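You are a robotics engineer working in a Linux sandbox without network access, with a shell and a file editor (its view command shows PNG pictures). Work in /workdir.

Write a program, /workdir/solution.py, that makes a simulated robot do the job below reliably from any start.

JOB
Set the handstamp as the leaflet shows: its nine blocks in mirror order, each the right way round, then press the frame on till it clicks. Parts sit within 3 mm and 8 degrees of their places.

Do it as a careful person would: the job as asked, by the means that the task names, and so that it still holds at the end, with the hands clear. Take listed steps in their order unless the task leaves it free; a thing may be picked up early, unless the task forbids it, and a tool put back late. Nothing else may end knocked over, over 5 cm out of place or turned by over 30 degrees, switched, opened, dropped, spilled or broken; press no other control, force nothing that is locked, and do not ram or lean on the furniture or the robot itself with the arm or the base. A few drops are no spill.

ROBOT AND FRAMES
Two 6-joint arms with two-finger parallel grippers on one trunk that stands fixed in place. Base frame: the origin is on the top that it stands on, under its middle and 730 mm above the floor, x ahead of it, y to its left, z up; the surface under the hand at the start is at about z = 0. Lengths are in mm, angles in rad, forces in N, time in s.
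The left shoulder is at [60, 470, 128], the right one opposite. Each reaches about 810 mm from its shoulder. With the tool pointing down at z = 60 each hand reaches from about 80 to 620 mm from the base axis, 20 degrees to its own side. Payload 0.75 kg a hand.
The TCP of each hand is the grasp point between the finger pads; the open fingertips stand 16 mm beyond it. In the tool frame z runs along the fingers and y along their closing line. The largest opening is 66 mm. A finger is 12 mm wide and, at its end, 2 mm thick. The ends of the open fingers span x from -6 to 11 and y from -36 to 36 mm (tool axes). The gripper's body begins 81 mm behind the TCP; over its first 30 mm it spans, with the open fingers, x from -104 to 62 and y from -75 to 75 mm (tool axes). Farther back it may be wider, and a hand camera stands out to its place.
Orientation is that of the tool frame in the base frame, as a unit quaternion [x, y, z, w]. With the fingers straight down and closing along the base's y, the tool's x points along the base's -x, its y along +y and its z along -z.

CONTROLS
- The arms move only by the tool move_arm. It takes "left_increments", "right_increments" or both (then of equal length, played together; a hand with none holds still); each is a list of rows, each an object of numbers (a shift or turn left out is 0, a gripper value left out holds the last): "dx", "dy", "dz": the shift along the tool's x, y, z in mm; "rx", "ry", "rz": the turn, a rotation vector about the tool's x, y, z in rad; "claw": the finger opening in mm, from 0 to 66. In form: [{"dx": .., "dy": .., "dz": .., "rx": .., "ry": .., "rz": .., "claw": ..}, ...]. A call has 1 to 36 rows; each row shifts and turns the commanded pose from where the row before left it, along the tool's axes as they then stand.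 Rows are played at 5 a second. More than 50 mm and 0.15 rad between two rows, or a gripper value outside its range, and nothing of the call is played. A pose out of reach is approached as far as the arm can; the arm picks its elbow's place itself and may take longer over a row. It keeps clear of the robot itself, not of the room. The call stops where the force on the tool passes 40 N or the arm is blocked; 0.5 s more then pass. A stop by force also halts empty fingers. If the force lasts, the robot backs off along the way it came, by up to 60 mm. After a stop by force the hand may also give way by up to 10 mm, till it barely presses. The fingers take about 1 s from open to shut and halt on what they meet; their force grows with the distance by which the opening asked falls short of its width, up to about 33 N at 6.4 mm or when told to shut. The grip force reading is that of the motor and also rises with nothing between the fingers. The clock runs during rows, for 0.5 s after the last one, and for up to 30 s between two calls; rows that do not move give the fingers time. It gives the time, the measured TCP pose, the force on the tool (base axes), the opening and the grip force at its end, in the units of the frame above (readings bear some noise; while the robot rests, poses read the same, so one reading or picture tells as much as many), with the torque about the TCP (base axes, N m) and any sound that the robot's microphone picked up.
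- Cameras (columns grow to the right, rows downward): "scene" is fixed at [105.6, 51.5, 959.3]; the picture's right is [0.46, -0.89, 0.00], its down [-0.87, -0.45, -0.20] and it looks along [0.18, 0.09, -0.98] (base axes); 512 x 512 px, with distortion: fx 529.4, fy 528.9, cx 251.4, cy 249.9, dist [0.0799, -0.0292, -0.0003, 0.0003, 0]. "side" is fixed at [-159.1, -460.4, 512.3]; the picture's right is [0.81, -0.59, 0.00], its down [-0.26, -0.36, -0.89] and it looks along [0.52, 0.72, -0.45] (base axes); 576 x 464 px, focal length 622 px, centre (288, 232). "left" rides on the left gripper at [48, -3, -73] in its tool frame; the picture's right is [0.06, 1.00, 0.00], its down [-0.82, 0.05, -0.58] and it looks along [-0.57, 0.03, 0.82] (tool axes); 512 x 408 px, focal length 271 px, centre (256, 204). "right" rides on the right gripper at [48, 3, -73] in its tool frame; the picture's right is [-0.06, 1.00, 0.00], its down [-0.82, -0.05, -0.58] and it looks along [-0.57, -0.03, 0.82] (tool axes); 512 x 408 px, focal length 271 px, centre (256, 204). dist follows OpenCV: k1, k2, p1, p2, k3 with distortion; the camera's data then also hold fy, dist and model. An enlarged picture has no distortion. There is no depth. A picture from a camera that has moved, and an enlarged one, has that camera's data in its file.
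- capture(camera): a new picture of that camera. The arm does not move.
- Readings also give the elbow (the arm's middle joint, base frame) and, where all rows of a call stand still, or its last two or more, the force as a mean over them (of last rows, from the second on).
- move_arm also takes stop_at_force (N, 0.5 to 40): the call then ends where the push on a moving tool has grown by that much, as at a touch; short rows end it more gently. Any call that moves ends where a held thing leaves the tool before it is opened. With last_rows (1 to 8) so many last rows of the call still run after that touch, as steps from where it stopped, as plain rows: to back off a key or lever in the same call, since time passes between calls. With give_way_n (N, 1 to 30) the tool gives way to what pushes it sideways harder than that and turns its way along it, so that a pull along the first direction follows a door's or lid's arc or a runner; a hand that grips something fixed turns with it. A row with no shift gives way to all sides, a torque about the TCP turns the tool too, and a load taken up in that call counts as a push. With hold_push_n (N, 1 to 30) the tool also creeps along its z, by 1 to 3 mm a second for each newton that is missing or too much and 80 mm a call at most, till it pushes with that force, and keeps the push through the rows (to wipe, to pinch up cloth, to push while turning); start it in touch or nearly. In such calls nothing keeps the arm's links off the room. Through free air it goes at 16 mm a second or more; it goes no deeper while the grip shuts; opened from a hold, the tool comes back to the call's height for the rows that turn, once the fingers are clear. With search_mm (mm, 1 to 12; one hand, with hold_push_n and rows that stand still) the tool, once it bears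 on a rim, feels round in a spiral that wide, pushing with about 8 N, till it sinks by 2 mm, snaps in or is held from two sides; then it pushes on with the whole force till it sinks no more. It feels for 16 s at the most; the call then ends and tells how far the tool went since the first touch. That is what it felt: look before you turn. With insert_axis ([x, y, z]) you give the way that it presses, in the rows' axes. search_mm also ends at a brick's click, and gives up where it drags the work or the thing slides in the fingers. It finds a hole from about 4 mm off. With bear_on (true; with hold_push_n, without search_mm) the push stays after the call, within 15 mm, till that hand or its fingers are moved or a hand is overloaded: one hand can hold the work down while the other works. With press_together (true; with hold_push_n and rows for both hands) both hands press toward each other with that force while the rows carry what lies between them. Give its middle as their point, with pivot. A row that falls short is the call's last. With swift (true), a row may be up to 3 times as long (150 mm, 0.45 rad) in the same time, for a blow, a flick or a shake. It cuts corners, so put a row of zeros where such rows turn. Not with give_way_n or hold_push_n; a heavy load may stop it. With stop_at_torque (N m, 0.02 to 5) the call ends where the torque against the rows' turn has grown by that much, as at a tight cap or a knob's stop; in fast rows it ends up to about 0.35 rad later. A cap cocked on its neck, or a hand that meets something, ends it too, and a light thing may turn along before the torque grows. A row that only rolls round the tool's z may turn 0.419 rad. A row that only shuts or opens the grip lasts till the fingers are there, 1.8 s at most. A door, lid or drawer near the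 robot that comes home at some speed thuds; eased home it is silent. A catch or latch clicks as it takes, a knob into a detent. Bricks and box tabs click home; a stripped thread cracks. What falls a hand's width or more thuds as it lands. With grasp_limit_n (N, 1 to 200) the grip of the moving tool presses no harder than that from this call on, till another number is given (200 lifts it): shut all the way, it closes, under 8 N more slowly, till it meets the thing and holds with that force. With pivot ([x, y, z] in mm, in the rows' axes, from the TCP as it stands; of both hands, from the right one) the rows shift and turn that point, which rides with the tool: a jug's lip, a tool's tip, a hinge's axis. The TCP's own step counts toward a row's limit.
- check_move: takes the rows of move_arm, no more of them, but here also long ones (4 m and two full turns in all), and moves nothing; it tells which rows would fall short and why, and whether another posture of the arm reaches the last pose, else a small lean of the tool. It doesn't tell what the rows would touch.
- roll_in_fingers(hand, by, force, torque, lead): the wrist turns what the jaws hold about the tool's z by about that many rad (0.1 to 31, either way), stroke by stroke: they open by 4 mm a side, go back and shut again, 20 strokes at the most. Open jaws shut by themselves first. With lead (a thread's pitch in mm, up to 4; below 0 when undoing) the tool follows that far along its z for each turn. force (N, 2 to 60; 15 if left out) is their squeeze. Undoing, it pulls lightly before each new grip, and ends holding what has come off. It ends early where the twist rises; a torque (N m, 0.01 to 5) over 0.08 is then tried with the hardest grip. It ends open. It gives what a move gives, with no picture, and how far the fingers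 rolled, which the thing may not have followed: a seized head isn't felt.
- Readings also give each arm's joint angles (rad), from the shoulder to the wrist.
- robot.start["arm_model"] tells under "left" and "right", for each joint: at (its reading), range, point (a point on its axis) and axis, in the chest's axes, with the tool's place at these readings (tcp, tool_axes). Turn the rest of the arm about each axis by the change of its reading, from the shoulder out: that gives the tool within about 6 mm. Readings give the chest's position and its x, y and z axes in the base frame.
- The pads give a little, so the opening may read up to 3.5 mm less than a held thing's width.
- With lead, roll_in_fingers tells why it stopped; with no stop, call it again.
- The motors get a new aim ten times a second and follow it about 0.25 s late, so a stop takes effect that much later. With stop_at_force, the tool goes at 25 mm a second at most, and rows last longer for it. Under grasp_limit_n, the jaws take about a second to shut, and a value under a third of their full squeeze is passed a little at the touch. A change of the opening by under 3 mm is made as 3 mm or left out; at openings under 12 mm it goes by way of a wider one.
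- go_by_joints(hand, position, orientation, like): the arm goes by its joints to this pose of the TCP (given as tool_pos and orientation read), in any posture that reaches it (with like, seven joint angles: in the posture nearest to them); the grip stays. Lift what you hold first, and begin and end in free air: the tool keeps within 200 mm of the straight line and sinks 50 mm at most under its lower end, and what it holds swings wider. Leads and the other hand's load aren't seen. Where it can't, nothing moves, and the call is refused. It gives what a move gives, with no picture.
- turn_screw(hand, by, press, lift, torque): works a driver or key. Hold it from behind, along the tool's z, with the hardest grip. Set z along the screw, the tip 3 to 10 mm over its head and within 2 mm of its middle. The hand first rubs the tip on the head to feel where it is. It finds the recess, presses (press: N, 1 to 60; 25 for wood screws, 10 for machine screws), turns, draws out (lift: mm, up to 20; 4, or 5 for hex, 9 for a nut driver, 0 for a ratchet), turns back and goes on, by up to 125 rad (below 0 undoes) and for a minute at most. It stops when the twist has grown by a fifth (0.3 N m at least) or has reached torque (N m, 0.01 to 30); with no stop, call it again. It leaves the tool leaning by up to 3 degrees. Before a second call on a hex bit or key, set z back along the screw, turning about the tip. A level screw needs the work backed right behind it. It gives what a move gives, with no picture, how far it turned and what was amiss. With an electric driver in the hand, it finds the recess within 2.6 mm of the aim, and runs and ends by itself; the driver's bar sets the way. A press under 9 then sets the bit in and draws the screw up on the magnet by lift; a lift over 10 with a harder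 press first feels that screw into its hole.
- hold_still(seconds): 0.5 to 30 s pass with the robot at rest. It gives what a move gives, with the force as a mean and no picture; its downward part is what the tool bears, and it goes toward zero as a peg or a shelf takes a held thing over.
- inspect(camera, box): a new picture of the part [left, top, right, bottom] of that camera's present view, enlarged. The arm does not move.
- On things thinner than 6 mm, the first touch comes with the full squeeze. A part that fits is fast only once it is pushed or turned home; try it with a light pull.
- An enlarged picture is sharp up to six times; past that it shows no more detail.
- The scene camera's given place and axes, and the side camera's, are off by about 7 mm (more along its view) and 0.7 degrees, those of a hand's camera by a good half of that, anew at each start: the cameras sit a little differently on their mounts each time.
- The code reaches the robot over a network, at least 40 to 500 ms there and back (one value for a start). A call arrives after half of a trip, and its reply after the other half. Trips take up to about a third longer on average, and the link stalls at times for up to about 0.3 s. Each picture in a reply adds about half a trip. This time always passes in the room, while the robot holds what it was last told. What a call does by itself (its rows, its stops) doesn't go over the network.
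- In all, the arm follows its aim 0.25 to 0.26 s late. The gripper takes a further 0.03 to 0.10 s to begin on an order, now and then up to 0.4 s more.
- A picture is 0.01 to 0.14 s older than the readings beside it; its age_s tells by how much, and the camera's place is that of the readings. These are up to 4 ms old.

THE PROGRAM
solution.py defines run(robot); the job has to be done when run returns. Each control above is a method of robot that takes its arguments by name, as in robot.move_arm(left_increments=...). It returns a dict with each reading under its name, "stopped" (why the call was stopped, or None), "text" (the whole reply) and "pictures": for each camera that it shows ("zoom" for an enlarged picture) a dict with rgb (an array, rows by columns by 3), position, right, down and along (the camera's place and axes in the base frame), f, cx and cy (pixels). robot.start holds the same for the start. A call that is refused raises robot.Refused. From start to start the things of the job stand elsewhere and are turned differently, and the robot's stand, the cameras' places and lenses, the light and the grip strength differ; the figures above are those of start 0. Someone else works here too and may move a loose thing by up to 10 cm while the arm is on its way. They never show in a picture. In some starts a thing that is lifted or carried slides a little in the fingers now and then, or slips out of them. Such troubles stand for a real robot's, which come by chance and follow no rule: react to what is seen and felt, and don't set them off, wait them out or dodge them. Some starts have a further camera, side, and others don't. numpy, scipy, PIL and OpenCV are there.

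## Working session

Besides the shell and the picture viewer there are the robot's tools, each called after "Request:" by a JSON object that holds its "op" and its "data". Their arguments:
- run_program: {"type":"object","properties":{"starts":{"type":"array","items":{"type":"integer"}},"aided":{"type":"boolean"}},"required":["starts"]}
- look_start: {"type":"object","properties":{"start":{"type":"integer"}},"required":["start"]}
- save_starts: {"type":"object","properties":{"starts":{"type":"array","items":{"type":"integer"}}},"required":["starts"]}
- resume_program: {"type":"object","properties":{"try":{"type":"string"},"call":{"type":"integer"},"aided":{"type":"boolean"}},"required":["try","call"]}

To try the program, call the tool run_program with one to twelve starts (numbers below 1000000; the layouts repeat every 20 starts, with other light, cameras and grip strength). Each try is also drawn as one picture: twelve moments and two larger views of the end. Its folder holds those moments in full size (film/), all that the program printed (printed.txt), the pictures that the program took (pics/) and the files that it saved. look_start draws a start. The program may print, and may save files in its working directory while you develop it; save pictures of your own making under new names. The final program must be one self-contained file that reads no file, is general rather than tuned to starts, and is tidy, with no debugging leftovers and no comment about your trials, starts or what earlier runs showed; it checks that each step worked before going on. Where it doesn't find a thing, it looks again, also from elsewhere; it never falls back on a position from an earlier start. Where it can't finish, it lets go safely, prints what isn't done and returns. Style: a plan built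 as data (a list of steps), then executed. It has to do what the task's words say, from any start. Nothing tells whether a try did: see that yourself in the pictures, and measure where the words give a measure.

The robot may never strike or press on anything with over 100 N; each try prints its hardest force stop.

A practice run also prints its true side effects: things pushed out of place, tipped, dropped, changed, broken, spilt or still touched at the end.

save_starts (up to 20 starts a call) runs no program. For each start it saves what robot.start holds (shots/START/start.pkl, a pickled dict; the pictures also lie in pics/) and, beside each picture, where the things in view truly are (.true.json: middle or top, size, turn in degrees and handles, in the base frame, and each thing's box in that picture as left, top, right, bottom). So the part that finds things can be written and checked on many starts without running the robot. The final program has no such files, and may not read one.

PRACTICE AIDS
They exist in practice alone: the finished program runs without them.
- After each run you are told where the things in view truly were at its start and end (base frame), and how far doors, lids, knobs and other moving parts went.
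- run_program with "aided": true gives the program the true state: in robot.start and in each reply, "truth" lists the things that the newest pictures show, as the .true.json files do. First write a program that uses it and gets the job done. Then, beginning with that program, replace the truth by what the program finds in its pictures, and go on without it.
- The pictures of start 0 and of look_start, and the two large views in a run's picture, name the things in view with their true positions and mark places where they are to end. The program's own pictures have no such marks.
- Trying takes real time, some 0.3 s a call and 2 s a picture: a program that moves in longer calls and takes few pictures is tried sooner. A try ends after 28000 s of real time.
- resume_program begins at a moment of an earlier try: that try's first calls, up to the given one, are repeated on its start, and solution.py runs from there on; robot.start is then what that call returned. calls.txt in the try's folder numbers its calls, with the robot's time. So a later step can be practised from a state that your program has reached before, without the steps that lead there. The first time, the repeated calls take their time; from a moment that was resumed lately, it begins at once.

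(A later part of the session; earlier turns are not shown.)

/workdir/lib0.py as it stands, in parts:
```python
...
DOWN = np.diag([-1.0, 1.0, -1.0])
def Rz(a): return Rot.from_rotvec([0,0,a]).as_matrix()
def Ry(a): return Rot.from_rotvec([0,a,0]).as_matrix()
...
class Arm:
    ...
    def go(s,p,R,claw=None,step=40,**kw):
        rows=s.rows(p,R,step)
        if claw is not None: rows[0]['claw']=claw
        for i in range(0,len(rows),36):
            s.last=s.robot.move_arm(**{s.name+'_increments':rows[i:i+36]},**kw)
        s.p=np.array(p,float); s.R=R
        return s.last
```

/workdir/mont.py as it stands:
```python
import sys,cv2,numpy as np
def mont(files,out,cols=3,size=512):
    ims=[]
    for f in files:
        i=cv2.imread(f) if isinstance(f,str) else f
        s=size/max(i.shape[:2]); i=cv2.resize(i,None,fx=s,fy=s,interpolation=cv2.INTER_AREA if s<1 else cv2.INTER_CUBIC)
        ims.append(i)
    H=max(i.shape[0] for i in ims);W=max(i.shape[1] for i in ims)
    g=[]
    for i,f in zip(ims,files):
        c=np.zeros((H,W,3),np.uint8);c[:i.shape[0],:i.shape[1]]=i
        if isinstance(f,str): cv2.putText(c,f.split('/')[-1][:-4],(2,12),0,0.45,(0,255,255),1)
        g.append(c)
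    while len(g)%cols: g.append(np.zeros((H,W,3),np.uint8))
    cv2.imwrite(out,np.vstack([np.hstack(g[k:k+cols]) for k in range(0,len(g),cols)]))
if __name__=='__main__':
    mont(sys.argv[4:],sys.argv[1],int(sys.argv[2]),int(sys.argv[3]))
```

```bash
cd /workdir; ls runs/004_start1; cat > an1.py <<'EOF'
import pickle,numpy as np,sys
from scipy.spatial.transform import Rotation as Rot
np.set_printoptions(precision=2,suppress=True,linewidth=200)
log,am=pickle.load(open(sys.argv[1],'rb'))
for k,(tag,n,p,R,r) in enumerate(log):
    if tag.startswith('step') and k%2: continue
    q=np.array(r[n+'_joint angles'])[[0,1,3,4,5,6]]
    Rm=Rot.from_quat(r[n+'_orientation']).as_matrix()
    print(tag,r['clock'],p,np.array(r[n+'_tool_pos'])-p,np.degrees(Rot.from_matrix(Rm@R.T).as_rotvec()).round(1),(q*1000).astype(int),np.array(r[n+'_ft_force']))
EOF
python3 an1.py runs/004_start1/log.pkl
```

```text
calls.txt
film
film.png
log.pkl
pics
printed.txt
solution.py
init 5.3 [ 270. -100.  110.] [ 2.2 -0.8  8.1] [ 0.2 -0.4 -0.6] [1051  267 1588   -5 1279 -508] [1.7 1.1 1.6]
hold 7.1 [ 270. -100.  110.] [ 2.1 -0.7  6.9] [ 0.2 -0.4 -0.5] [1051  269 1590   -5 1278 -511] [0.1 1.2 2.4]
hold 8.8 [ 270. -100.  110.] [ 1.9 -0.9  6.4] [ 0.2 -0.3 -0.5] [1052  269 1590   -3 1278 -511] [ 0.1 -0.1  2.1]
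hold 10.6 [ 270. -100.  110.] [ 1.8 -1.   5.8] [ 0.1 -0.2 -0.5] [1052  269 1592   -3 1278 -511] [0.3 0.4 1.4]
hold 12.3 [ 270. -100.  110.] [ 1.7 -1.   5.4] [ 0.1 -0.2 -0.4] [1052  271 1592   -3 1278 -511] [ 0.2 -0.4  1.4]
step0 14.2 [ 272. -100.  110.] [-0.2 -1.1  4.7] [-0.  -0.2 -0.2] [1052  272 1592   -3 1276 -515] [-0.8 -2.4  0.1]
step0 16.1 [ 274. -100.  110.] [-1.7 -1.3  2.4] [-0.2 -0.1 -0.2] [1049  278 1592   -3 1276 -518] [-2.1 -3.4  0.2]
step0 18.0 [ 276. -100.  110.] [-1.3 -2.   1.9] [-0.2 -0.1 -0.2] [1044  279 1590   -3 1276 -524] [-2.8 -3.6 -1. ]
step0 19.9 [ 278. -100.  110.] [-1.7 -2.1  1.3] [-0.2 -0.1 -0.2] [1040  283 1587   -3 1276 -525] [-2.6 -3.9 -0.4]
step0 21.8 [ 280. -100.  110.] [-0.9 -1.4  1.6] [-0.1 -0.1 -0.2] [1037  286 1581   -3 1276 -531] [-3.5 -4.6 -1.7]
step0 23.7 [ 282. -100.  110.] [-1.6 -0.8  1.5] [-0.1 -0.2 -0.2] [1035  290 1576   -3 1276 -532] [-3.6 -4.8 -1.8]
step0 25.7 [ 280. -100.  110.] [ 0.6 -0.5  1.9] [-0.  -0.2 -0.2] [1033  290 1574   -3 1278 -532] [-2.7 -4.  -0.8]
step0 27.6 [ 278. -100.  110.] [ 2.2 -0.3  2. ] [-0.  -0.2 -0.2] [1035  291 1573   -3 1278 -532] [1.  0.1 1.3]
step0 29.5 [ 276. -100.  110.] [2.5 0.7 1.6] [-0.1 -0.2 -0.1] [1040  291 1573   -3 1278 -529] [-0.5  0.7  1.4]
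step0 31.4 [ 274. -100.  110.] [3.2 0.6 0.7] [-0.2 -0.1 -0.1] [1042  291 1576   -3 1278 -527] [1.8 2.5 1.4]
step0 33.3 [ 272. -100.  110.] [ 3.  -0.1 -1.3] [-0.5  0.2 -0.2] [1047  291 1585   -3 1274 -522] [2.2 2.3 1.4]
step0 35.2 [ 270. -100.  110.] [ 2.4  0.2 -2.9] [-0.6  0.1 -0.2] [1051  291 1590   -3 1272 -518] [1.9 2.9 1.1]
step0 37.1 [ 268. -100.  110.] [ 2.4 -0.4 -4.6] [-0.8  0.3 -0.2] [1054  290 1597   -3 1269 -515] [2.9 3.5 1.3]
step0 39.1 [ 266. -100.  110.] [ 2.7  0.  -5. ] [-0.8  0.3 -0.2] [1059  290 1599   -3 1269 -510] [2.2 3.9 0.8]
step0 41.0 [ 264. -100.  110.] [ 2.1 -0.4 -6.7] [-1.1  0.4 -0.2] [1063  290 1606   -3 1267 -506] [3.8 3.8 0.9]
step0 42.8 [ 262. -100.  110.] [ 2.1 -0.1 -7. ] [-1.1  0.4 -0.2] [1068  288 1609   -3 1265 -501] [3.2 3.7 0.8]
step0 44.8 [ 260. -100.  110.] [ 2.7 -0.4 -7.6] [-1.2  0.6 -0.2] [1072  288 1613   -3 1265 -497] [3.5 4.4 0.7]
step0 46.6 [ 258. -100.  110.] [ 2.1 -0.2 -8.6] [-1.3  0.5 -0.2] [1077  286 1618   -3 1262 -492] [2.5 5.2 0.3]
step0 48.6 [ 260. -100.  110.] [ 0.  -0.3 -8.5] [-1.1  0.5 -0.2] [1077  284 1618   -3 1262 -492] [ 1.3  3.  -0.7]
step0 50.5 [ 262. -100.  110.] [-1.4 -0.6 -8. ] [-1.2  0.4 -0.2] [1075  284 1618   -3 1262 -492] [ 0.1 -0.7 -2.2]
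step0 52.4 [ 264. -100.  110.] [-1.9 -0.7 -7.6] [-1.1  0.4 -0.2] [1072  283 1618   -3 1262 -496] [-1.  -0.4 -2.9]
step0 54.3 [ 266. -100.  110.] [-1.7 -1.6 -6.7] [-1.   0.3 -0.2] [1066  283 1616   -3 1262 -501] [-1.1 -0.8 -1.7]
step0 56.2 [ 268. -100.  110.] [-1.9 -1.4 -5.7] [-0.8  0.2 -0.2] [1063  283 1613   -3 1262 -504] [-1.6 -2.4 -1.2]
step0 58.1 [ 270. -100.  110.] [-1.  -0.6 -3.5] [-0.5  0.  -0.2] [1058  283 1604   -3 1262 -510] [-1.1 -3.  -1.3]
step1 60.0 [270. -98. 110.] [-0.2 -1.8 -2.1] [-0.2 -0.1 -0.2] [1058  283 1599   -3 1264 -510] [-1.2 -4.1 -1. ]
step1 61.9 [270. -96. 110.] [ 0.1 -2.5 -0.5] [-0.1 -0.2 -0.2] [1058  283 1593   -3 1265 -510] [-1.8 -4.9 -1.7]
step1 63.8 [270. -94. 110.] [ 0.1 -2.1  1.8] [ 0.2 -0.3 -0.1] [1061  284 1583   -3 1271 -508] [-2.1 -3.9 -0.8]
step1 65.8 [270. -92. 110.] [ 0.  -1.4  0.8] [-0.  -0.2 -0.1] [1065  293 1573   -3 1274 -504] [-3.2 -5.  -1. ]
step1 67.7 [270. -90. 110.] [ 0.5 -2.2  1.3] [-0.  -0.3 -0.1] [1065  297 1566   -3 1276 -504] [-1.5 -4.9 -1.8]
step1 69.6 [270. -88. 110.] [ 0.6 -2.   1.3] [-0.  -0.3 -0.1] [1066  304 1557   -3 1279 -503] [-2.7 -4.3 -1. ]
step1 71.5 [270. -90. 110.] [0.6 0.3 1.5] [ 0.2 -0.3 -0.1] [1066  304 1555   -3 1281 -503] [ 0.  -0.1  0.3]
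step1 73.5 [270. -92. 110.] [1.3 1.3 1.1] [-0.  -0.2 -0.2] [1065  304 1557   -3 1281 -503] [0.3 2.  0.7]
step1 75.4 [270. -94. 110.] [ 0.3  1.3 -1.2] [-0.3  0.  -0.2] [1065  304 1566   -3 1279 -503] [2.1 3.5 0.5]
step1 77.3 [270. -96. 110.] [ 0.   1.1 -3.8] [-0.8  0.2 -0.2] [1063  304 1574   -3 1279 -504] [1.5 4.3 0.4]
step1 79.2 [270. -98. 110.] [ 0.6  0.9 -5.4] [-0.9  0.2 -0.2] [1059  304 1581   -3 1276 -510] [1.8 5.  0.4]
step1 81.1 [ 270. -100.  110.] [ 0.6  0.2 -8.1] [-1.3  0.5 -0.2] [1054  302 1592   -3 1272 -513] [2.5 6.  0.9]
step1 83.0 [ 270. -102.  110.] [ 0.3  0.7 -9.2] [-1.5  0.5 -0.2] [1054  300 1599   -3 1269 -513] [ 4.1  5.4 -0.6]
step1 84.9 [ 270. -104.  110.] [ 0.2  1.  -8.6] [-1.3  0.5 -0.1] [1052  293 1606   -3 1267 -515] [2.5 5.9 0.2]
step1 86.9 [ 270. -106.  110.] [-0.1  0.4 -8.7] [-1.3  0.5 -0.1] [1051  286 1618   -3 1262 -518] [3.3 5.  0.4]
step1 88.8 [ 270. -108.  110.] [-0.1 -0.3 -9. ] [-1.3  0.5 -0.1] [1047  279 1628   -3 1258 -520] [ 3.3  5.2 -1.5]
step1 90.7 [ 270. -110.  110.] [ 0.4  0.2 -8.8] [-1.3  0.5 -0.1] [1044  276 1632   -3 1258 -524] [2.6 5.8 0.1]
step1 92.7 [ 270. -112.  110.] [ 0.   0.6 -8.1] [-1.3  0.5 -0.2] [1044  271 1639   -3 1257 -525] [2.1 5.2 0.3]
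step1 94.6 [ 270. -110.  110.] [ 0.1 -1.5 -7.9] [-1.3  0.5 -0.2] [1042  271 1639   -3 1257 -525] [1.1 1.9 0.1]
step1 96.5 [ 270. -108.  110.] [ 0.2 -3.1 -7.5] [-1.2  0.4 -0.2] [1044  269 1639   -3 1257 -525] [-0.2 -0.6 -2.6]
step1 98.4 [ 270. -106.  110.] [ 0.4 -3.5 -5.9] [-0.9  0.2 -0.2] [1044  269 1634   -3 1257 -524] [-0.9 -3.  -1.7]
step1 100.3 [ 270. -104.  110.] [ 0.7 -2.8 -3.4] [-0.5  0.2 -0.2] [1047  269 1625   -3 1257 -522] [-1.3 -3.3 -0.6]
step1 102.2 [ 270. -102.  110.] [ 1.2 -2.8 -0.9] [-0.2 -0.1 -0.2] [1047  269 1616   -3 1260 -522] [-2.  -4.3 -2. ]
step1 104.1 [ 270. -100.  110.] [ 0.9 -3.2  1.1] [-0.1 -0.2 -0.2] [1051  269 1607   -3 1265 -518] [-2.4 -5.  -2. ]
step2 106.1 [ 270. -100.  112.] [ 1.  -2.4  0.7] [-0.1 -0.2 -0.2] [1052  269 1602   -3 1269 -517] [-1.7 -4.4 -1.6]
step2 108.0 [ 270. -100.  114.] [ 1.  -2.4 -0.2] [-0.2 -0.1 -0.2] [1052  271 1597   -3 1278 -517] [-2.9 -3.7 -2. ]
step2 109.9 [ 270. -100.  116.] [ 0.9 -2.  -1.1] [-0.2 -0.1 -0.2] [1052  271 1593   -3 1281 -517] [-1.9 -4.3 -0.9]
step2 111.8 [ 270. -100.  118.] [ 1.5 -1.5 -1.2] [-0.2 -0.1 -0.2] [1052  271 1587   -3 1288 -517] [-1.6 -3.4 -1.5]
step2 113.7 [ 270. -100.  120.] [ 1.2 -1.8 -2.7] [-0.3  0.  -0.2] [1052  271 1585   -3 1293 -517] [-1.7 -3.  -1.6]
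step2 115.7 [ 270. -100.  122.] [ 0.9 -2.  -3.8] [-0.5  0.   0. ] [1052  271 1581   -3 1299 -517] [-2.5 -3.2 -1.7]
step2 117.6 [ 270. -100.  120.] [ 0.9 -1.4 -1.2] [-0.5  0.   0. ] [1052  271 1580   -3 1299 -517] [-0.1 -0.6  0.3]
step2 119.5 [ 270. -100.  118.] [ 1.  -1.1  0.8] [-0.3  0.   0. ] [1052  271 1580   -3 1297 -517] [ 0.4 -0.3  0.1]
step2 121.4 [ 270. -100.  116.] [ 1.3 -0.3  2.4] [-0.1 -0.2  0. ] [1052  271 1580   -3 1290 -517] [0.9 0.1 1.4]
step2 123.3 [ 270. -100.  114.] [1.6 0.1 3.3] [-0.  -0.3  0. ] [1052  271 1585   -3 1285 -517] [1.1 0.8 2. ]
step2 125.3 [ 270. -100.  112.] [1.6 0.1 4.1] [ 0.2 -0.3  0. ] [1052  271 1588   -3 1278 -517] [1.2 1.6 1.8]
step2 127.2 [ 270. -100.  110.] [1.6 0.3 4.7] [ 0.2 -0.4  0. ] [1054  272 1592   -3 1271 -517] [0.6 0.9 2. ]
step2 129.1 [ 270. -100.  108.] [1.6 0.3 6.1] [ 0.2 -0.4  0. ] [1054  272 1593   -3 1269 -517] [1.  0.8 1.4]
step2 131.0 [ 270. -100.  106.] [1.6 0.6 6.5] [ 0.4 -0.6  0. ] [1054  274 1597   -3 1262 -517] [0.3 0.5 1.8]
step2 132.9 [ 270. -100.  104.] [1.9 0.9 6.3] [ 0.4 -0.6  0. ] [1054  278 1600   -3 1257 -517] [1.2 0.8 1.7]
step2 134.9 [ 270. -100.  102.] [1.6 0.1 5.8] [ 0.2 -0.4  0. ] [1054  278 1607   -3 1251 -517] [-0.9 -1.1  2.4]
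step2 136.8 [ 270. -100.  100.] [1.4 0.5 5.9] [ 0.4 -0.4  0. ] [1054  279 1611   -3 1243 -517] [1.6 0.5 2.1]
step2 138.8 [ 270. -100.   98.] [1.3 0.3 6.1] [ 0.4 -0.6  0. ] [1054  281 1616   -3 1236 -517] [0.2 1.3 2.1]
step2 140.7 [ 270. -100.  100.] [1.1 0.2 3.1] [ 0.2 -0.4  0. ] [1054  281 1618   -3 1234 -517] [-0.6 -1.1  0.5]
step2 142.6 [ 270. -100.  102.] [ 0.7 -0.6  1. ] [ 0.2 -0.3  0. ] [1054  281 1618   -3 1237 -517] [-1.3 -2.2 -0.7]
step2 144.5 [ 270. -100.  104.] [ 0.4 -1.4 -0.9] [-0.1 -0.2  0. ] [1054  281 1618   -3 1244 -515] [-1.2 -2.6 -0.2]
step2 146.4 [ 270. -100.  106.] [ 0.2 -1.6 -1.4] [-0.2 -0.1  0. ] [1054  281 1613   -3 1253 -515] [-2.1 -3.7 -0.6]
step2 148.3 [ 270. -100.  108.] [ 0.1 -1.8 -3. ] [-0.4  0.1  0. ] [1054  283 1611   -3 1255 -515] [-0.7 -3.3 -2.1]
step2 150.2 [ 270. -100.  110.] [ 0.6 -1.3 -3.6] [-0.4  0.1  0. ] [1054  283 1606   -3 1260 -515] [-1.9 -2.6 -1.7]
hold 153.0 [ 270. -100.  110.] [ 0.7 -1.1 -3.1] [-0.2 -0.1  0. ] [1054  283 1604   -3 1262 -515] [-0.8 -1.8 -1.1]
hold 155.8 [ 270. -100.  110.] [ 0.8 -0.8 -2.7] [-0.2 -0.1  0. ] [1054  283 1602   -3 1262 -515] [-0.9 -0.8 -1.6]
hold 158.5 [ 270. -100.  110.] [ 0.6 -0.3 -2.3] [-0.2 -0.1  0. ] [1054  283 1600   -3 1262 -515] [-0.7 -1.7  0. ]
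hold 161.2 [ 270. -100.  110.] [ 0.7 -0.1 -2. ] [-0.2 -0.1  0. ] [1054  283 1600   -3 1264 -515] [-0.1 -0.6 -0.4]
rand 162.2 [ 271.51 -101.59  113.84] [-1.21 -0.31 -5.54] [-0.7  0.2 -0.2] [1054  283 1599   -3 1274 -515] [-1.2 -2.5 -2.7]
hold 163.9 [ 271.51 -101.59  113.84] [-1.01 -0.11 -5.04] [-0.7  0.1 -0.2] [1052  283 1597   -3 1274 -515] [-2.  -1.7 -2.7]
rand 164.9 [ 271.26 -106.43  112.17] [-0.26  2.23 -5.87] [-1.   0.3 -0.2] [1049  281 1607   -3 1271 -518] [2.4 4.7 0.6]
hold 166.6 [ 271.26 -106.43  112.17] [ 0.04  1.73 -5.97] [-1.   0.3 -0.2] [1047  281 1607   -3 1271 -520] [1.3 2.9 1. ]
rand 167.6 [285.65 -88.64 105.78] [-0.55 -0.36  1.42] [-0.  -0.3 -0.2] [1038  333 1525   -3 1281 -529] [-2.4 -4.2 -2.2]
hold 169.3 [285.65 -88.64 105.78] [0.35 0.44 1.52] [ 0.1 -0.2 -0.2] [1038  337 1520   -3 1281 -529] [-2.6 -3.9 -2. ]
rand 170.3 [ 254.81 -107.48  110.25] [ 3.19  2.18 -9.35] [-1.3  0.3 -0.2] [1075  269 1644   -3 1251 -494] [1.8 3.5 0.9]
hold 172.1 [ 254.81 -107.48  110.25] [ 1.89  1.08 -9.55] [-1.3  0.5 -0.2] [1077  265 1651   -3 1251 -492] [ 2.3  4.3 -0.2]
rand 173.0 [ 242.1  -102.63  102.52] [ 2.9   1.43 -6.32] [-1.1  0.3 -0.2] [1108  265 1669   -3 1230 -461] [2.8 5.2 0.2]
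hold 174.7 [ 242.1  -102.63  102.52] [ 2.6   1.23 -6.52] [-1.1  0.3 -0.2] [1108  264 1670   -3 1229 -461] [ 2.7  3.6 -0.1]
rand 175.7 [ 261.21 -106.53  108.1 ] [-0.11 -0.07 -5.7 ] [-0.9  0.2 -0.2] [1066  264 1648   -5 1246 -501] [-1.8 -1.2 -1.7]
hold 177.4 [ 261.21 -106.53  108.1 ] [ 0.69  0.23 -4.8 ] [-0.8  0.2 -0.2] [1066  264 1644   -5 1248 -501] [-1.3 -2.3 -0.9]
rand 178.4 [274.94 -87.49 109.23] [-0.94 -1.21  2.17] [-0.  -0.3 -0.2] [1061  311 1543   -5 1285 -506] [-3.2 -5.3 -0.7]
hold 180.2 [274.94 -87.49 109.23] [-0.14 -0.51  2.57] [ 0.1 -0.2 -0.2] [1061  314 1538   -5 1286 -506] [-3.6 -4.  -0.9]
rand 181.2 [ 286.4  -107.98  112.11] [ 0.3   1.58 -7.71] [-1.3  0.6 -0.2] [1016  309 1573   -5 1285 -552] [2.1 4.3 0.9]
hold 182.9 [ 286.4  -107.98  112.11] [ 0.3   0.88 -8.01] [-1.3  0.6 -0.2] [1014  307 1576   -5 1285 -553] [2.6 4.8 0. ]
rand 183.9 [280.84 -98.87 105.54] [ 1.66 -3.13 -1.44] [-0.8  0.2 -0.2] [1030  307 1576   -3 1272 -539] [-0.6  0.4  0.5]
hold 185.6 [280.84 -98.87 105.54] [ 1.36 -2.33 -1.24] [-0.6  0.2 -0.2] [1031  307 1576   -3 1272 -539] [-0.1 -1.  -0.9]
rand 186.6 [ 258.94 -105.49  111.32] [ 2.46  0.09 -7.22] [-1.3  0.5 -0.2] [1068  271 1632   -3 1264 -501] [2.  5.1 0.6]
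hold 188.3 [ 258.94 -105.49  111.32] [ 1.66 -0.51 -7.62] [-1.3  0.5 -0.2] [1070  269 1635   -3 1262 -499] [3.8 4.  1.1]
rand 189.3 [ 257.88 -102.51  109.04] [ 1.52 -1.99 -5.34] [-1.1  0.4 -0.2] [1073  269 1635   -3 1258 -496] [ 1.4  1.8 -0.2]
hold 191.0 [ 257.88 -102.51  109.04] [ 1.42 -1.79 -5.14] [-1.1  0.3 -0.2] [1073  269 1635   -3 1258 -496] [0.6 1.9 0.2]
rand 191.9 [276.49 -97.42 112.13] [-1.69 -1.78  1.47] [ 0.2 -0.3 -0.2] [1047  281 1581   -5 1276 -520] [-2.5 -4.6 -0.6]
hold 193.7 [276.49 -97.42 112.13] [-1.09 -1.38  1.77] [ 0.2 -0.3 -0.2] [1047  283 1578   -3 1278 -520] [-2.7 -4.7 -0.5]
rand 194.7 [ 262.15 -101.56  114.7 ] [ 2.05  0.16 -8.2 ] [-1.2  0.4 -0.2] [1066  283 1604   -3 1278 -503] [3.  5.7 0.8]
hold 196.4 [ 262.15 -101.56  114.7 ] [ 1.35 -0.04 -8.6 ] [-1.3  0.5 -0.2] [1068  283 1606   -3 1278 -501] [ 2.   4.3 -0.7]
rand 197.4 [ 287.92 -115.11  119.08] [ -1.02  -1.69 -12.68] [-1.4  0.7 -0.2] [1002  281 1607   -5 1281 -565] [ 0.1 -0.4 -2.6]
hold 199.1 [ 287.92 -115.11  119.08] [  0.08  -1.89 -12.18] [-1.4  0.6 -0.2] [1000  281 1606   -3 1283 -569] [-0.2 -0.1 -3.4]
rand 200.1 [286.15 -90.62 111.59] [ 1.35 -3.28  0.71] [ 0.1 -0.2 -0.2] [1028  318 1531   -3 1290 -541] [-3.1 -4.  -1.6]
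hold 201.8 [286.15 -90.62 111.59] [ 1.55 -1.78  1.11] [ 0.1 -0.2  0. ] [1030  321 1524   -3 1292 -539] [-2.1 -4.1 -0.9]
rand 202.8 [266.23 -82.5  121.76] [ 2.27 -3.   -7.26] [-0.9  0.2 -0.2] [1075  321 1518   -3 1318 -494] [-0.6 -1.8 -2.2]
hold 204.5 [266.23 -82.5  121.76] [ 2.07 -2.7  -6.76] [-0.8  0.2 -0.2] [1077  321 1517   -3 1319 -492] [ 0.4 -1.7 -2. ]
rand 205.5 [291.62 -84.22 112.14] [-2.22 -1.28  1.56] [-0.3 -0.2 -0.2] [1035  349 1478   -3 1319 -532] [-2.4 -4.  -0.5]
hold 207.2 [291.62 -84.22 112.14] [-0.92 -0.78  1.16] [-0.3 -0.2 -0.2] [1033  353 1475   -3 1318 -536] [-3.2 -3.7 -0.5]
rand 208.2 [ 255.5  -100.05  113.94] [ 2.9   0.85 -9.14] [-1.3  0.3 -0.2] [1082  283 1611   -3 1272 -487] [ 3.3  5.1 -0.1]
hold 209.9 [ 255.5  -100.05  113.94] [ 1.9  -0.05 -9.34] [-1.3  0.5 -0.2] [1082  279 1618   -3 1271 -487] [ 2.2  5.3 -0.1]
rand 210.9 [254.54 -95.26 112.58] [ 0.66 -3.44 -8.08] [-1.3  0.3 -0.2] [1089  279 1618   -3 1269 -480] [ 0.4 -1.4 -1.2]
hold 212.7 [254.54 -95.26 112.58] [ 0.66 -3.04 -7.38] [-1.2  0.4 -0.2] [1089  278 1616   -3 1269 -480] [ 0.4 -1.3 -0.9]
rand 213.6 [ 278.35 -114.21  106.03] [-0.65  1.91 -5.33] [-0.9  0.2 -0.2] [1026  278 1632   -3 1250 -541] [2.4 4.1 0.6]
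hold 215.4 [ 278.35 -114.21  106.03] [ 0.25  1.41 -5.33] [-0.9  0.2 -0.2] [1022  278 1634   -3 1248 -545] [2.2 3.9 0.3]
```

```bash
cd /workdir; cat > kin.py <<'EOF'
import numpy as np
from scipy.spatial.transform import Rotation as Rot
def rot(v): return Rot.from_rotvec(v).as_matrix()
def logR(R): return Rot.from_matrix(R).as_rotvec()
J6=[0,1,3,4,5,6]
class Kin:
    def __init__(s,m,chest=np.array([0,0,128.]),axes=np.eye(3)):
        s.at=np.array(m['at'])[J6]; s.lim=np.array(m['range'])[J6]
        s.pt=np.array(m['point'])[J6]@axes+chest; s.ax=np.array(m['axis'])[J6]@axes
        s.ax/=np.linalg.norm(s.ax,axis=1)[:,None]
        s.tcp=np.array(m['tcp'])@axes+chest
        s.R0=Rot.from_matrix((np.array(m['tool_axes'])@axes).T).as_matrix()
    def fk(s,q,jac=False):
        R=np.eye(3);t=np.zeros(3);A=[];P=[]
        for i in range(6):
            A.append(R@s.ax[i]);P.append(R@s.pt[i]+t)
            Ri=rot(s.ax[i]*(q[i]-s.at[i]))
            t=t+R@(s.pt[i]-Ri@s.pt[i]);R=R@Ri
        p=R@s.tcp+t
        if jac:
            A=np.array(A);P=np.array(P)
            return p,R@s.R0,np.vstack([np.cross(A,p-P).T,A.T])
        return p,R@s.R0
    def ik(s,p,R,q):
        q=np.array(q,float)
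        for _ in range(30):
            pp,RR,J=s.fk(q,True)
            e=np.r_[p-pp,logR(R@RR.T)]
            d=np.linalg.solve(J,e)
            q+=d*min(1,0.3/max(abs(d).max(),1e-9))
            if abs(d).max()<1e-7:break
        return q
EOF
cat > an2.py <<'EOF'
import pickle,sys
from kin import *
np.set_printoptions(precision=1,suppress=True,linewidth=200)
log,am=pickle.load(open(sys.argv[1],'rb'))
K=Kin(am['right'],np.array([-0.1,0,128.1]))
C=[];Q=[];E=[];T=[]
for k,(tag,n,p,R,r) in enumerate(log):
    q=np.array(r[n+'_joint angles'])[J6]
    Rm=Rot.from_quat(r[n+'_orientation']).as_matrix();pm=np.array(r[n+'_tool_pos'])
    pp,RR=K.fk(q)
    E.append(np.r_[pp-pm,1000*logR(RR@Rm.T)])
    C.append(K.ik(p,R,q));Q.append(q);T.append(r['clock'])
E=np.array(E);print(E.mean(0),E.std(0))
C=np.array(C);Q=np.array(Q)
from PIL import Image,ImageDraw
import cv2
im=np.full((1200,1500,3),255,np.uint8)
for j in range(6):
    m=C[:,j].mean()
    for arr,col in((C[:,j]-m,(255,0,0)),(Q[:,j]-m,(0,0,255)),(C[:,j]-Q[:,j],(0,150,0))):
        pts=np.c_[np.arange(len(C))*7.5,100+200*j-arr*2000].astype(np.int32)
        cv2.polylines(im,[pts],False,col,1,cv2.LINE_AA)
    cv2.line(im,(0,100+200*j),(1500,100+200*j),(180,180,180))
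    print(j,np.percentile(1000*(C-Q)[:,j],[0,5,50,95,100]))
cv2.imwrite('v/a.png',im)
EOF
python3 an2.py runs/004_start1/log.pkl
```

```text
[-0.2  0.1  0.   0.   0.9 -0.2] [0.3 0.2 0.3 1.1 1.1 1.2]
0 [-5.8 -4.1  0.4  3.9  6.6]
1 [-35.1 -26.5  -3.8   8.8  12. ]
2 [-12.8  -8.5   2.8  12.3  19.3]
3 [2.7 2.8 2.8 3.6 4.8]
4 [-14.3 -10.5  -5.3   3.7   5.9]
5 [-10.3  -8.4  -2.    1.4   4. ]
```

View /workdir/v/a.png

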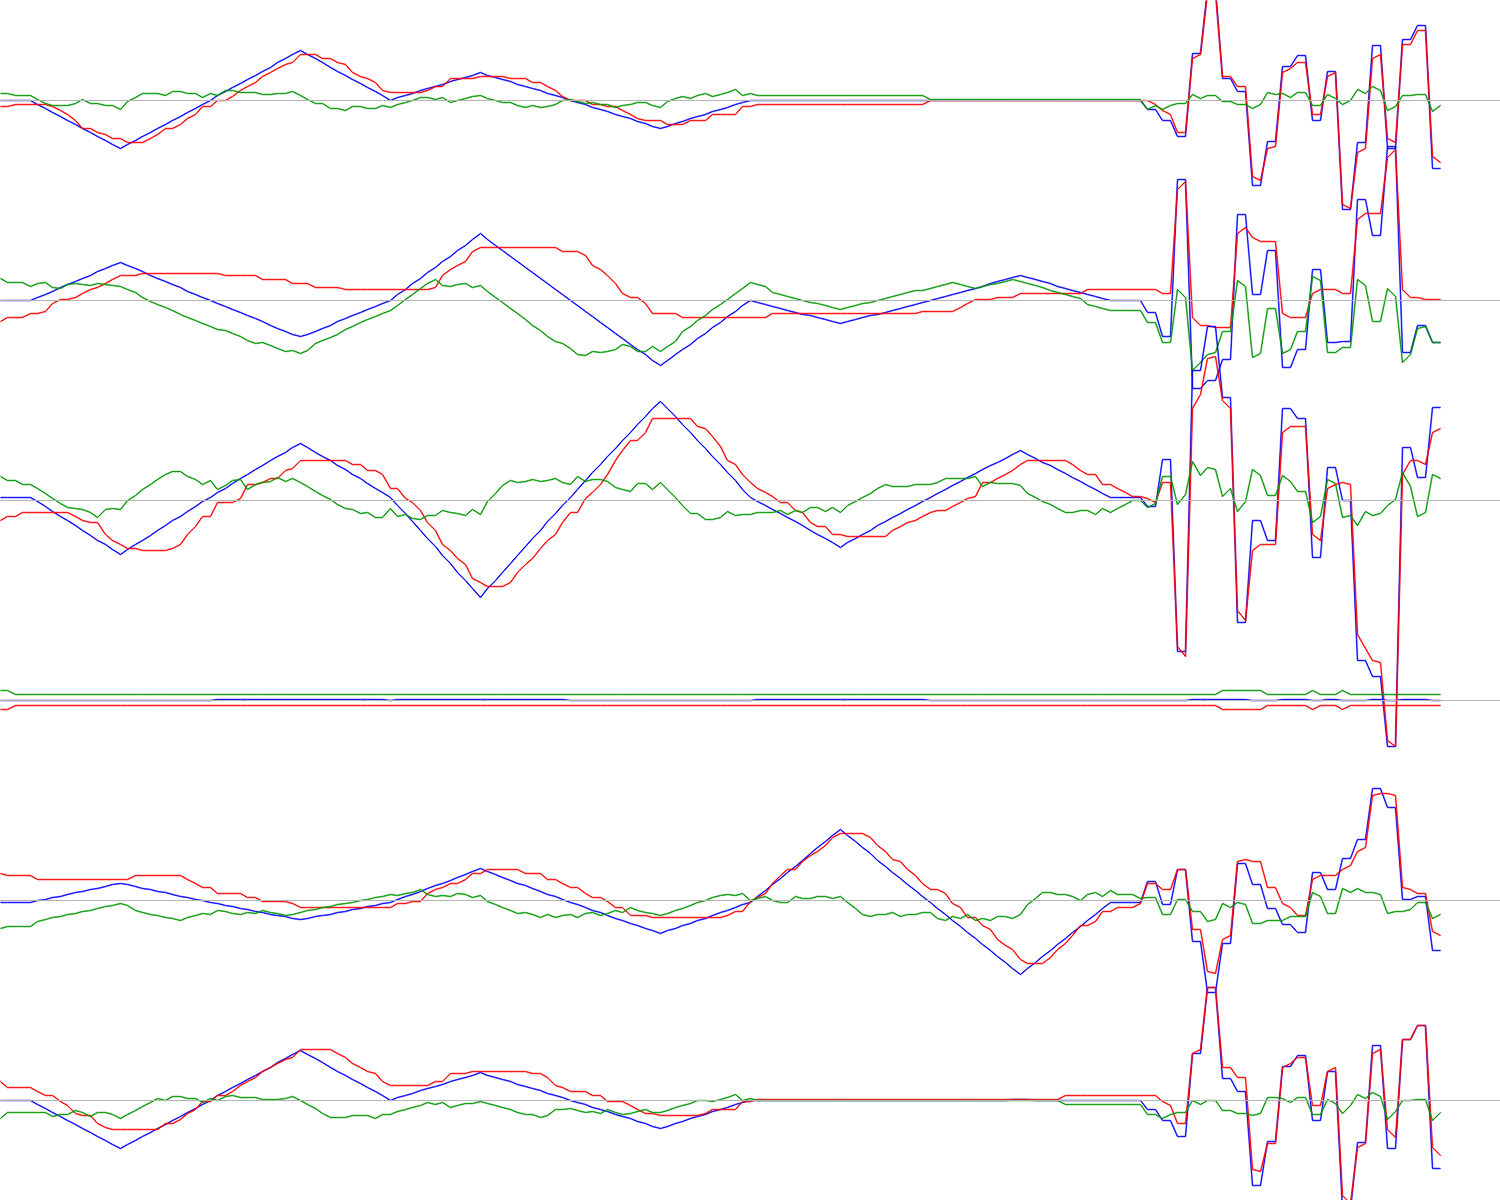

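```bash
cd /workdir; cat lib0.py > solution.py; cat >> solution.py <<'EOF'
def proj(pic,P):
    d=np.array(P,float)-pic['position']
    z=d@pic['along']
    return np.array([pic['cx']+pic['f']*(d@pic['right'])/z,pic['cy']+pic['f']*(d@pic['down'])/z])
def zoom(robot,cam,c,half,W=512,H=408):
    hx=half; hy=half*H/W
    x=min(max(c[0],hx),W-hx); y=min(max(c[1],hy),H-hy)
    return robot.inspect(camera=cam,box=[int(x-hx),int(y-hy),int(x+hx),int(y+hy)])
def red_near(pic,c):
    a=pic['rgb'].astype(float)
    m=((a[...,0]>2.0*a[...,1])&(a[...,0]>2.0*a[...,2])&(a[...,0]>70)&(abs(a[...,1]-a[...,2])<0.15*a[...,0])).astype(np.uint8)
    n,l,st,ce=cv2.connectedComponentsWithStats(m)
    k=[i for i in range(1,n) if st[i,4]>15]
    if not k: return c
    return min((ce[i] for i in k),key=lambda x:np.linalg.norm(x-c))
def run(robot):
    T={t['name']:t for t in robot.start['truth']}
    L=Arm(robot,'left'); R=Arm(robot,'right')
    L.go([300,330,200],DOWN); R.go([300,-330,200],DOWN)
    h=np.array(T['type holder']['centre'])
    out=[]
    for name,t in T.items():
        if 'block' not in name: continue
        b=np.array(t['centre']); A=L if b[1]>h[1] else R
        for tag,p,Rm in (('top',[b[0]+25,b[1],95],Ry(0.6)@DOWN),('a',[b[0],b[1],85],Rz(0.8)@DOWN),('b',[b[0],b[1],85],Rz(-1.2)@DOWN)):
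            A.go(p,Rm)
            r=robot.capture(camera=A.name); pic=r['pictures'][A.name]
            c=red_near(pic,proj(pic,b+[0,0,13]))
            z=zoom(robot,A.name,c,50)
            out.append((name,t,tag,A.name,{k:v for k,v in z.items() if k!='truth'}))
        A.go([b[0],b[1],130],DOWN)
        if A is L: A.go([300,330,150],DOWN)
        else: A.go([300,-330,150],DOWN)
    pickle.dump(out,open('blocks.pkl','wb'))
EOF
```

```text
(no output)
```

Request:
{"op": "run_program", "data": {"starts": [9], "aided": true}}

```text
start 9: the program ran to its end; ended at 147 s after 134 calls; force stops 0; side effects: none; picture: runs/005_start9/film.png
truly, at the start (base frame, mm): letter m block middle [325.0, 167.0, 23.0], turned -165.0 degrees; letter i block middle [338.0, -114.0, 23.0], turned 180.0 degrees; letter n block middle [205.0, -160.0, 23.0], turned -102.0 degrees; letter t block middle [205.0, 195.0, 23.0], turned -99.0 degrees; figure four block middle [323.0, -176.0, 23.0], turned 72.0 degrees; figure seven block middle [205.0, 140.0, 23.0], turned -84.0 degrees; figure two block middle [279.0, 313.0, 23.0], turned -38.0 degrees; figure three block middle [261.0, 119.0, 23.0], turned 109.0 degrees; figure eight block middle [227.0, -216.0, 23.0], turned -2.0 degrees; retaining frame middle [378.0, 15.0, 15.0], turned -77.0 degrees; letter k block middle [270.0, -270.0, 23.0], turned -96.0 degrees; letter a block middle [205.0, 250.0, 23.0], turned -76.0 degrees; handstamp leaflet middle [537.0, 66.0, 133.0], turned -92.0 degrees; figure six block middle [205.0, -270.0, 23.0], turned -83.0 degrees; type holder middle [220.0, -10.0, 40.0], turned -90.0 degrees; type board middle [280.0, -10.0, 27.0], turned -90.0 degrees
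truly, at the end (base frame, mm): letter m block middle [325.0, 167.0, 23.0], turned -165.0 degrees; letter i block middle [338.0, -114.0, 23.0], turned 180.0 degrees; letter n block middle [205.0, -160.0, 23.0], turned -102.0 degrees; letter t block middle [205.0, 195.0, 23.0], turned -99.0 degrees; figure four block middle [323.0, -176.0, 23.0], turned 72.0 degrees; figure seven block middle [205.0, 140.0, 23.0], turned -84.0 degrees; figure two block middle [279.0, 313.0, 23.0], turned -38.0 degrees; figure three block middle [261.0, 119.0, 23.0], turned 109.0 degrees; figure eight block middle [227.0, -216.0, 23.0], turned -2.0 degrees; retaining frame middle [378.0, 15.0, 15.0], turned -77.0 degrees; letter k block middle [270.0, -270.0, 23.0], turned -96.0 degrees; figure six block middle [205.0, -270.0, 23.0], turned -83.0 degrees; letter a block middle [205.0, 250.0, 23.0], turned -76.0 degrees; type holder middle [220.0, -10.0, 40.0], turned -90.0 degrees; type board middle [280.0, -10.0, 27.0], turned -90.0 degrees; handstamp leaflet middle [546.0, 69.0, 133.0], turned -90.0 degrees
```

```bash
cd /workdir; cat > an3.py <<'EOF'
import pickle,numpy as np,cv2
from mont import mont
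d=pickle.load(open('runs/005_start9/blocks.pkl','rb'))
for tag in('top','a','b'):
    ims=[]
    for name,t,tg,arm,r in d:
        if tg!=tag: continue
        im=r['pictures']['zoom']['rgb'][...,::-1].copy()
        cv2.putText(im,f"{name} {t['yaw']}",(5,25),0,0.7,(0,255,255),1); ims.append(im)
    mont(ims,f'v/{tag}.png',4,450)
EOF
python3 an3.py
```

```text
(no output)
```

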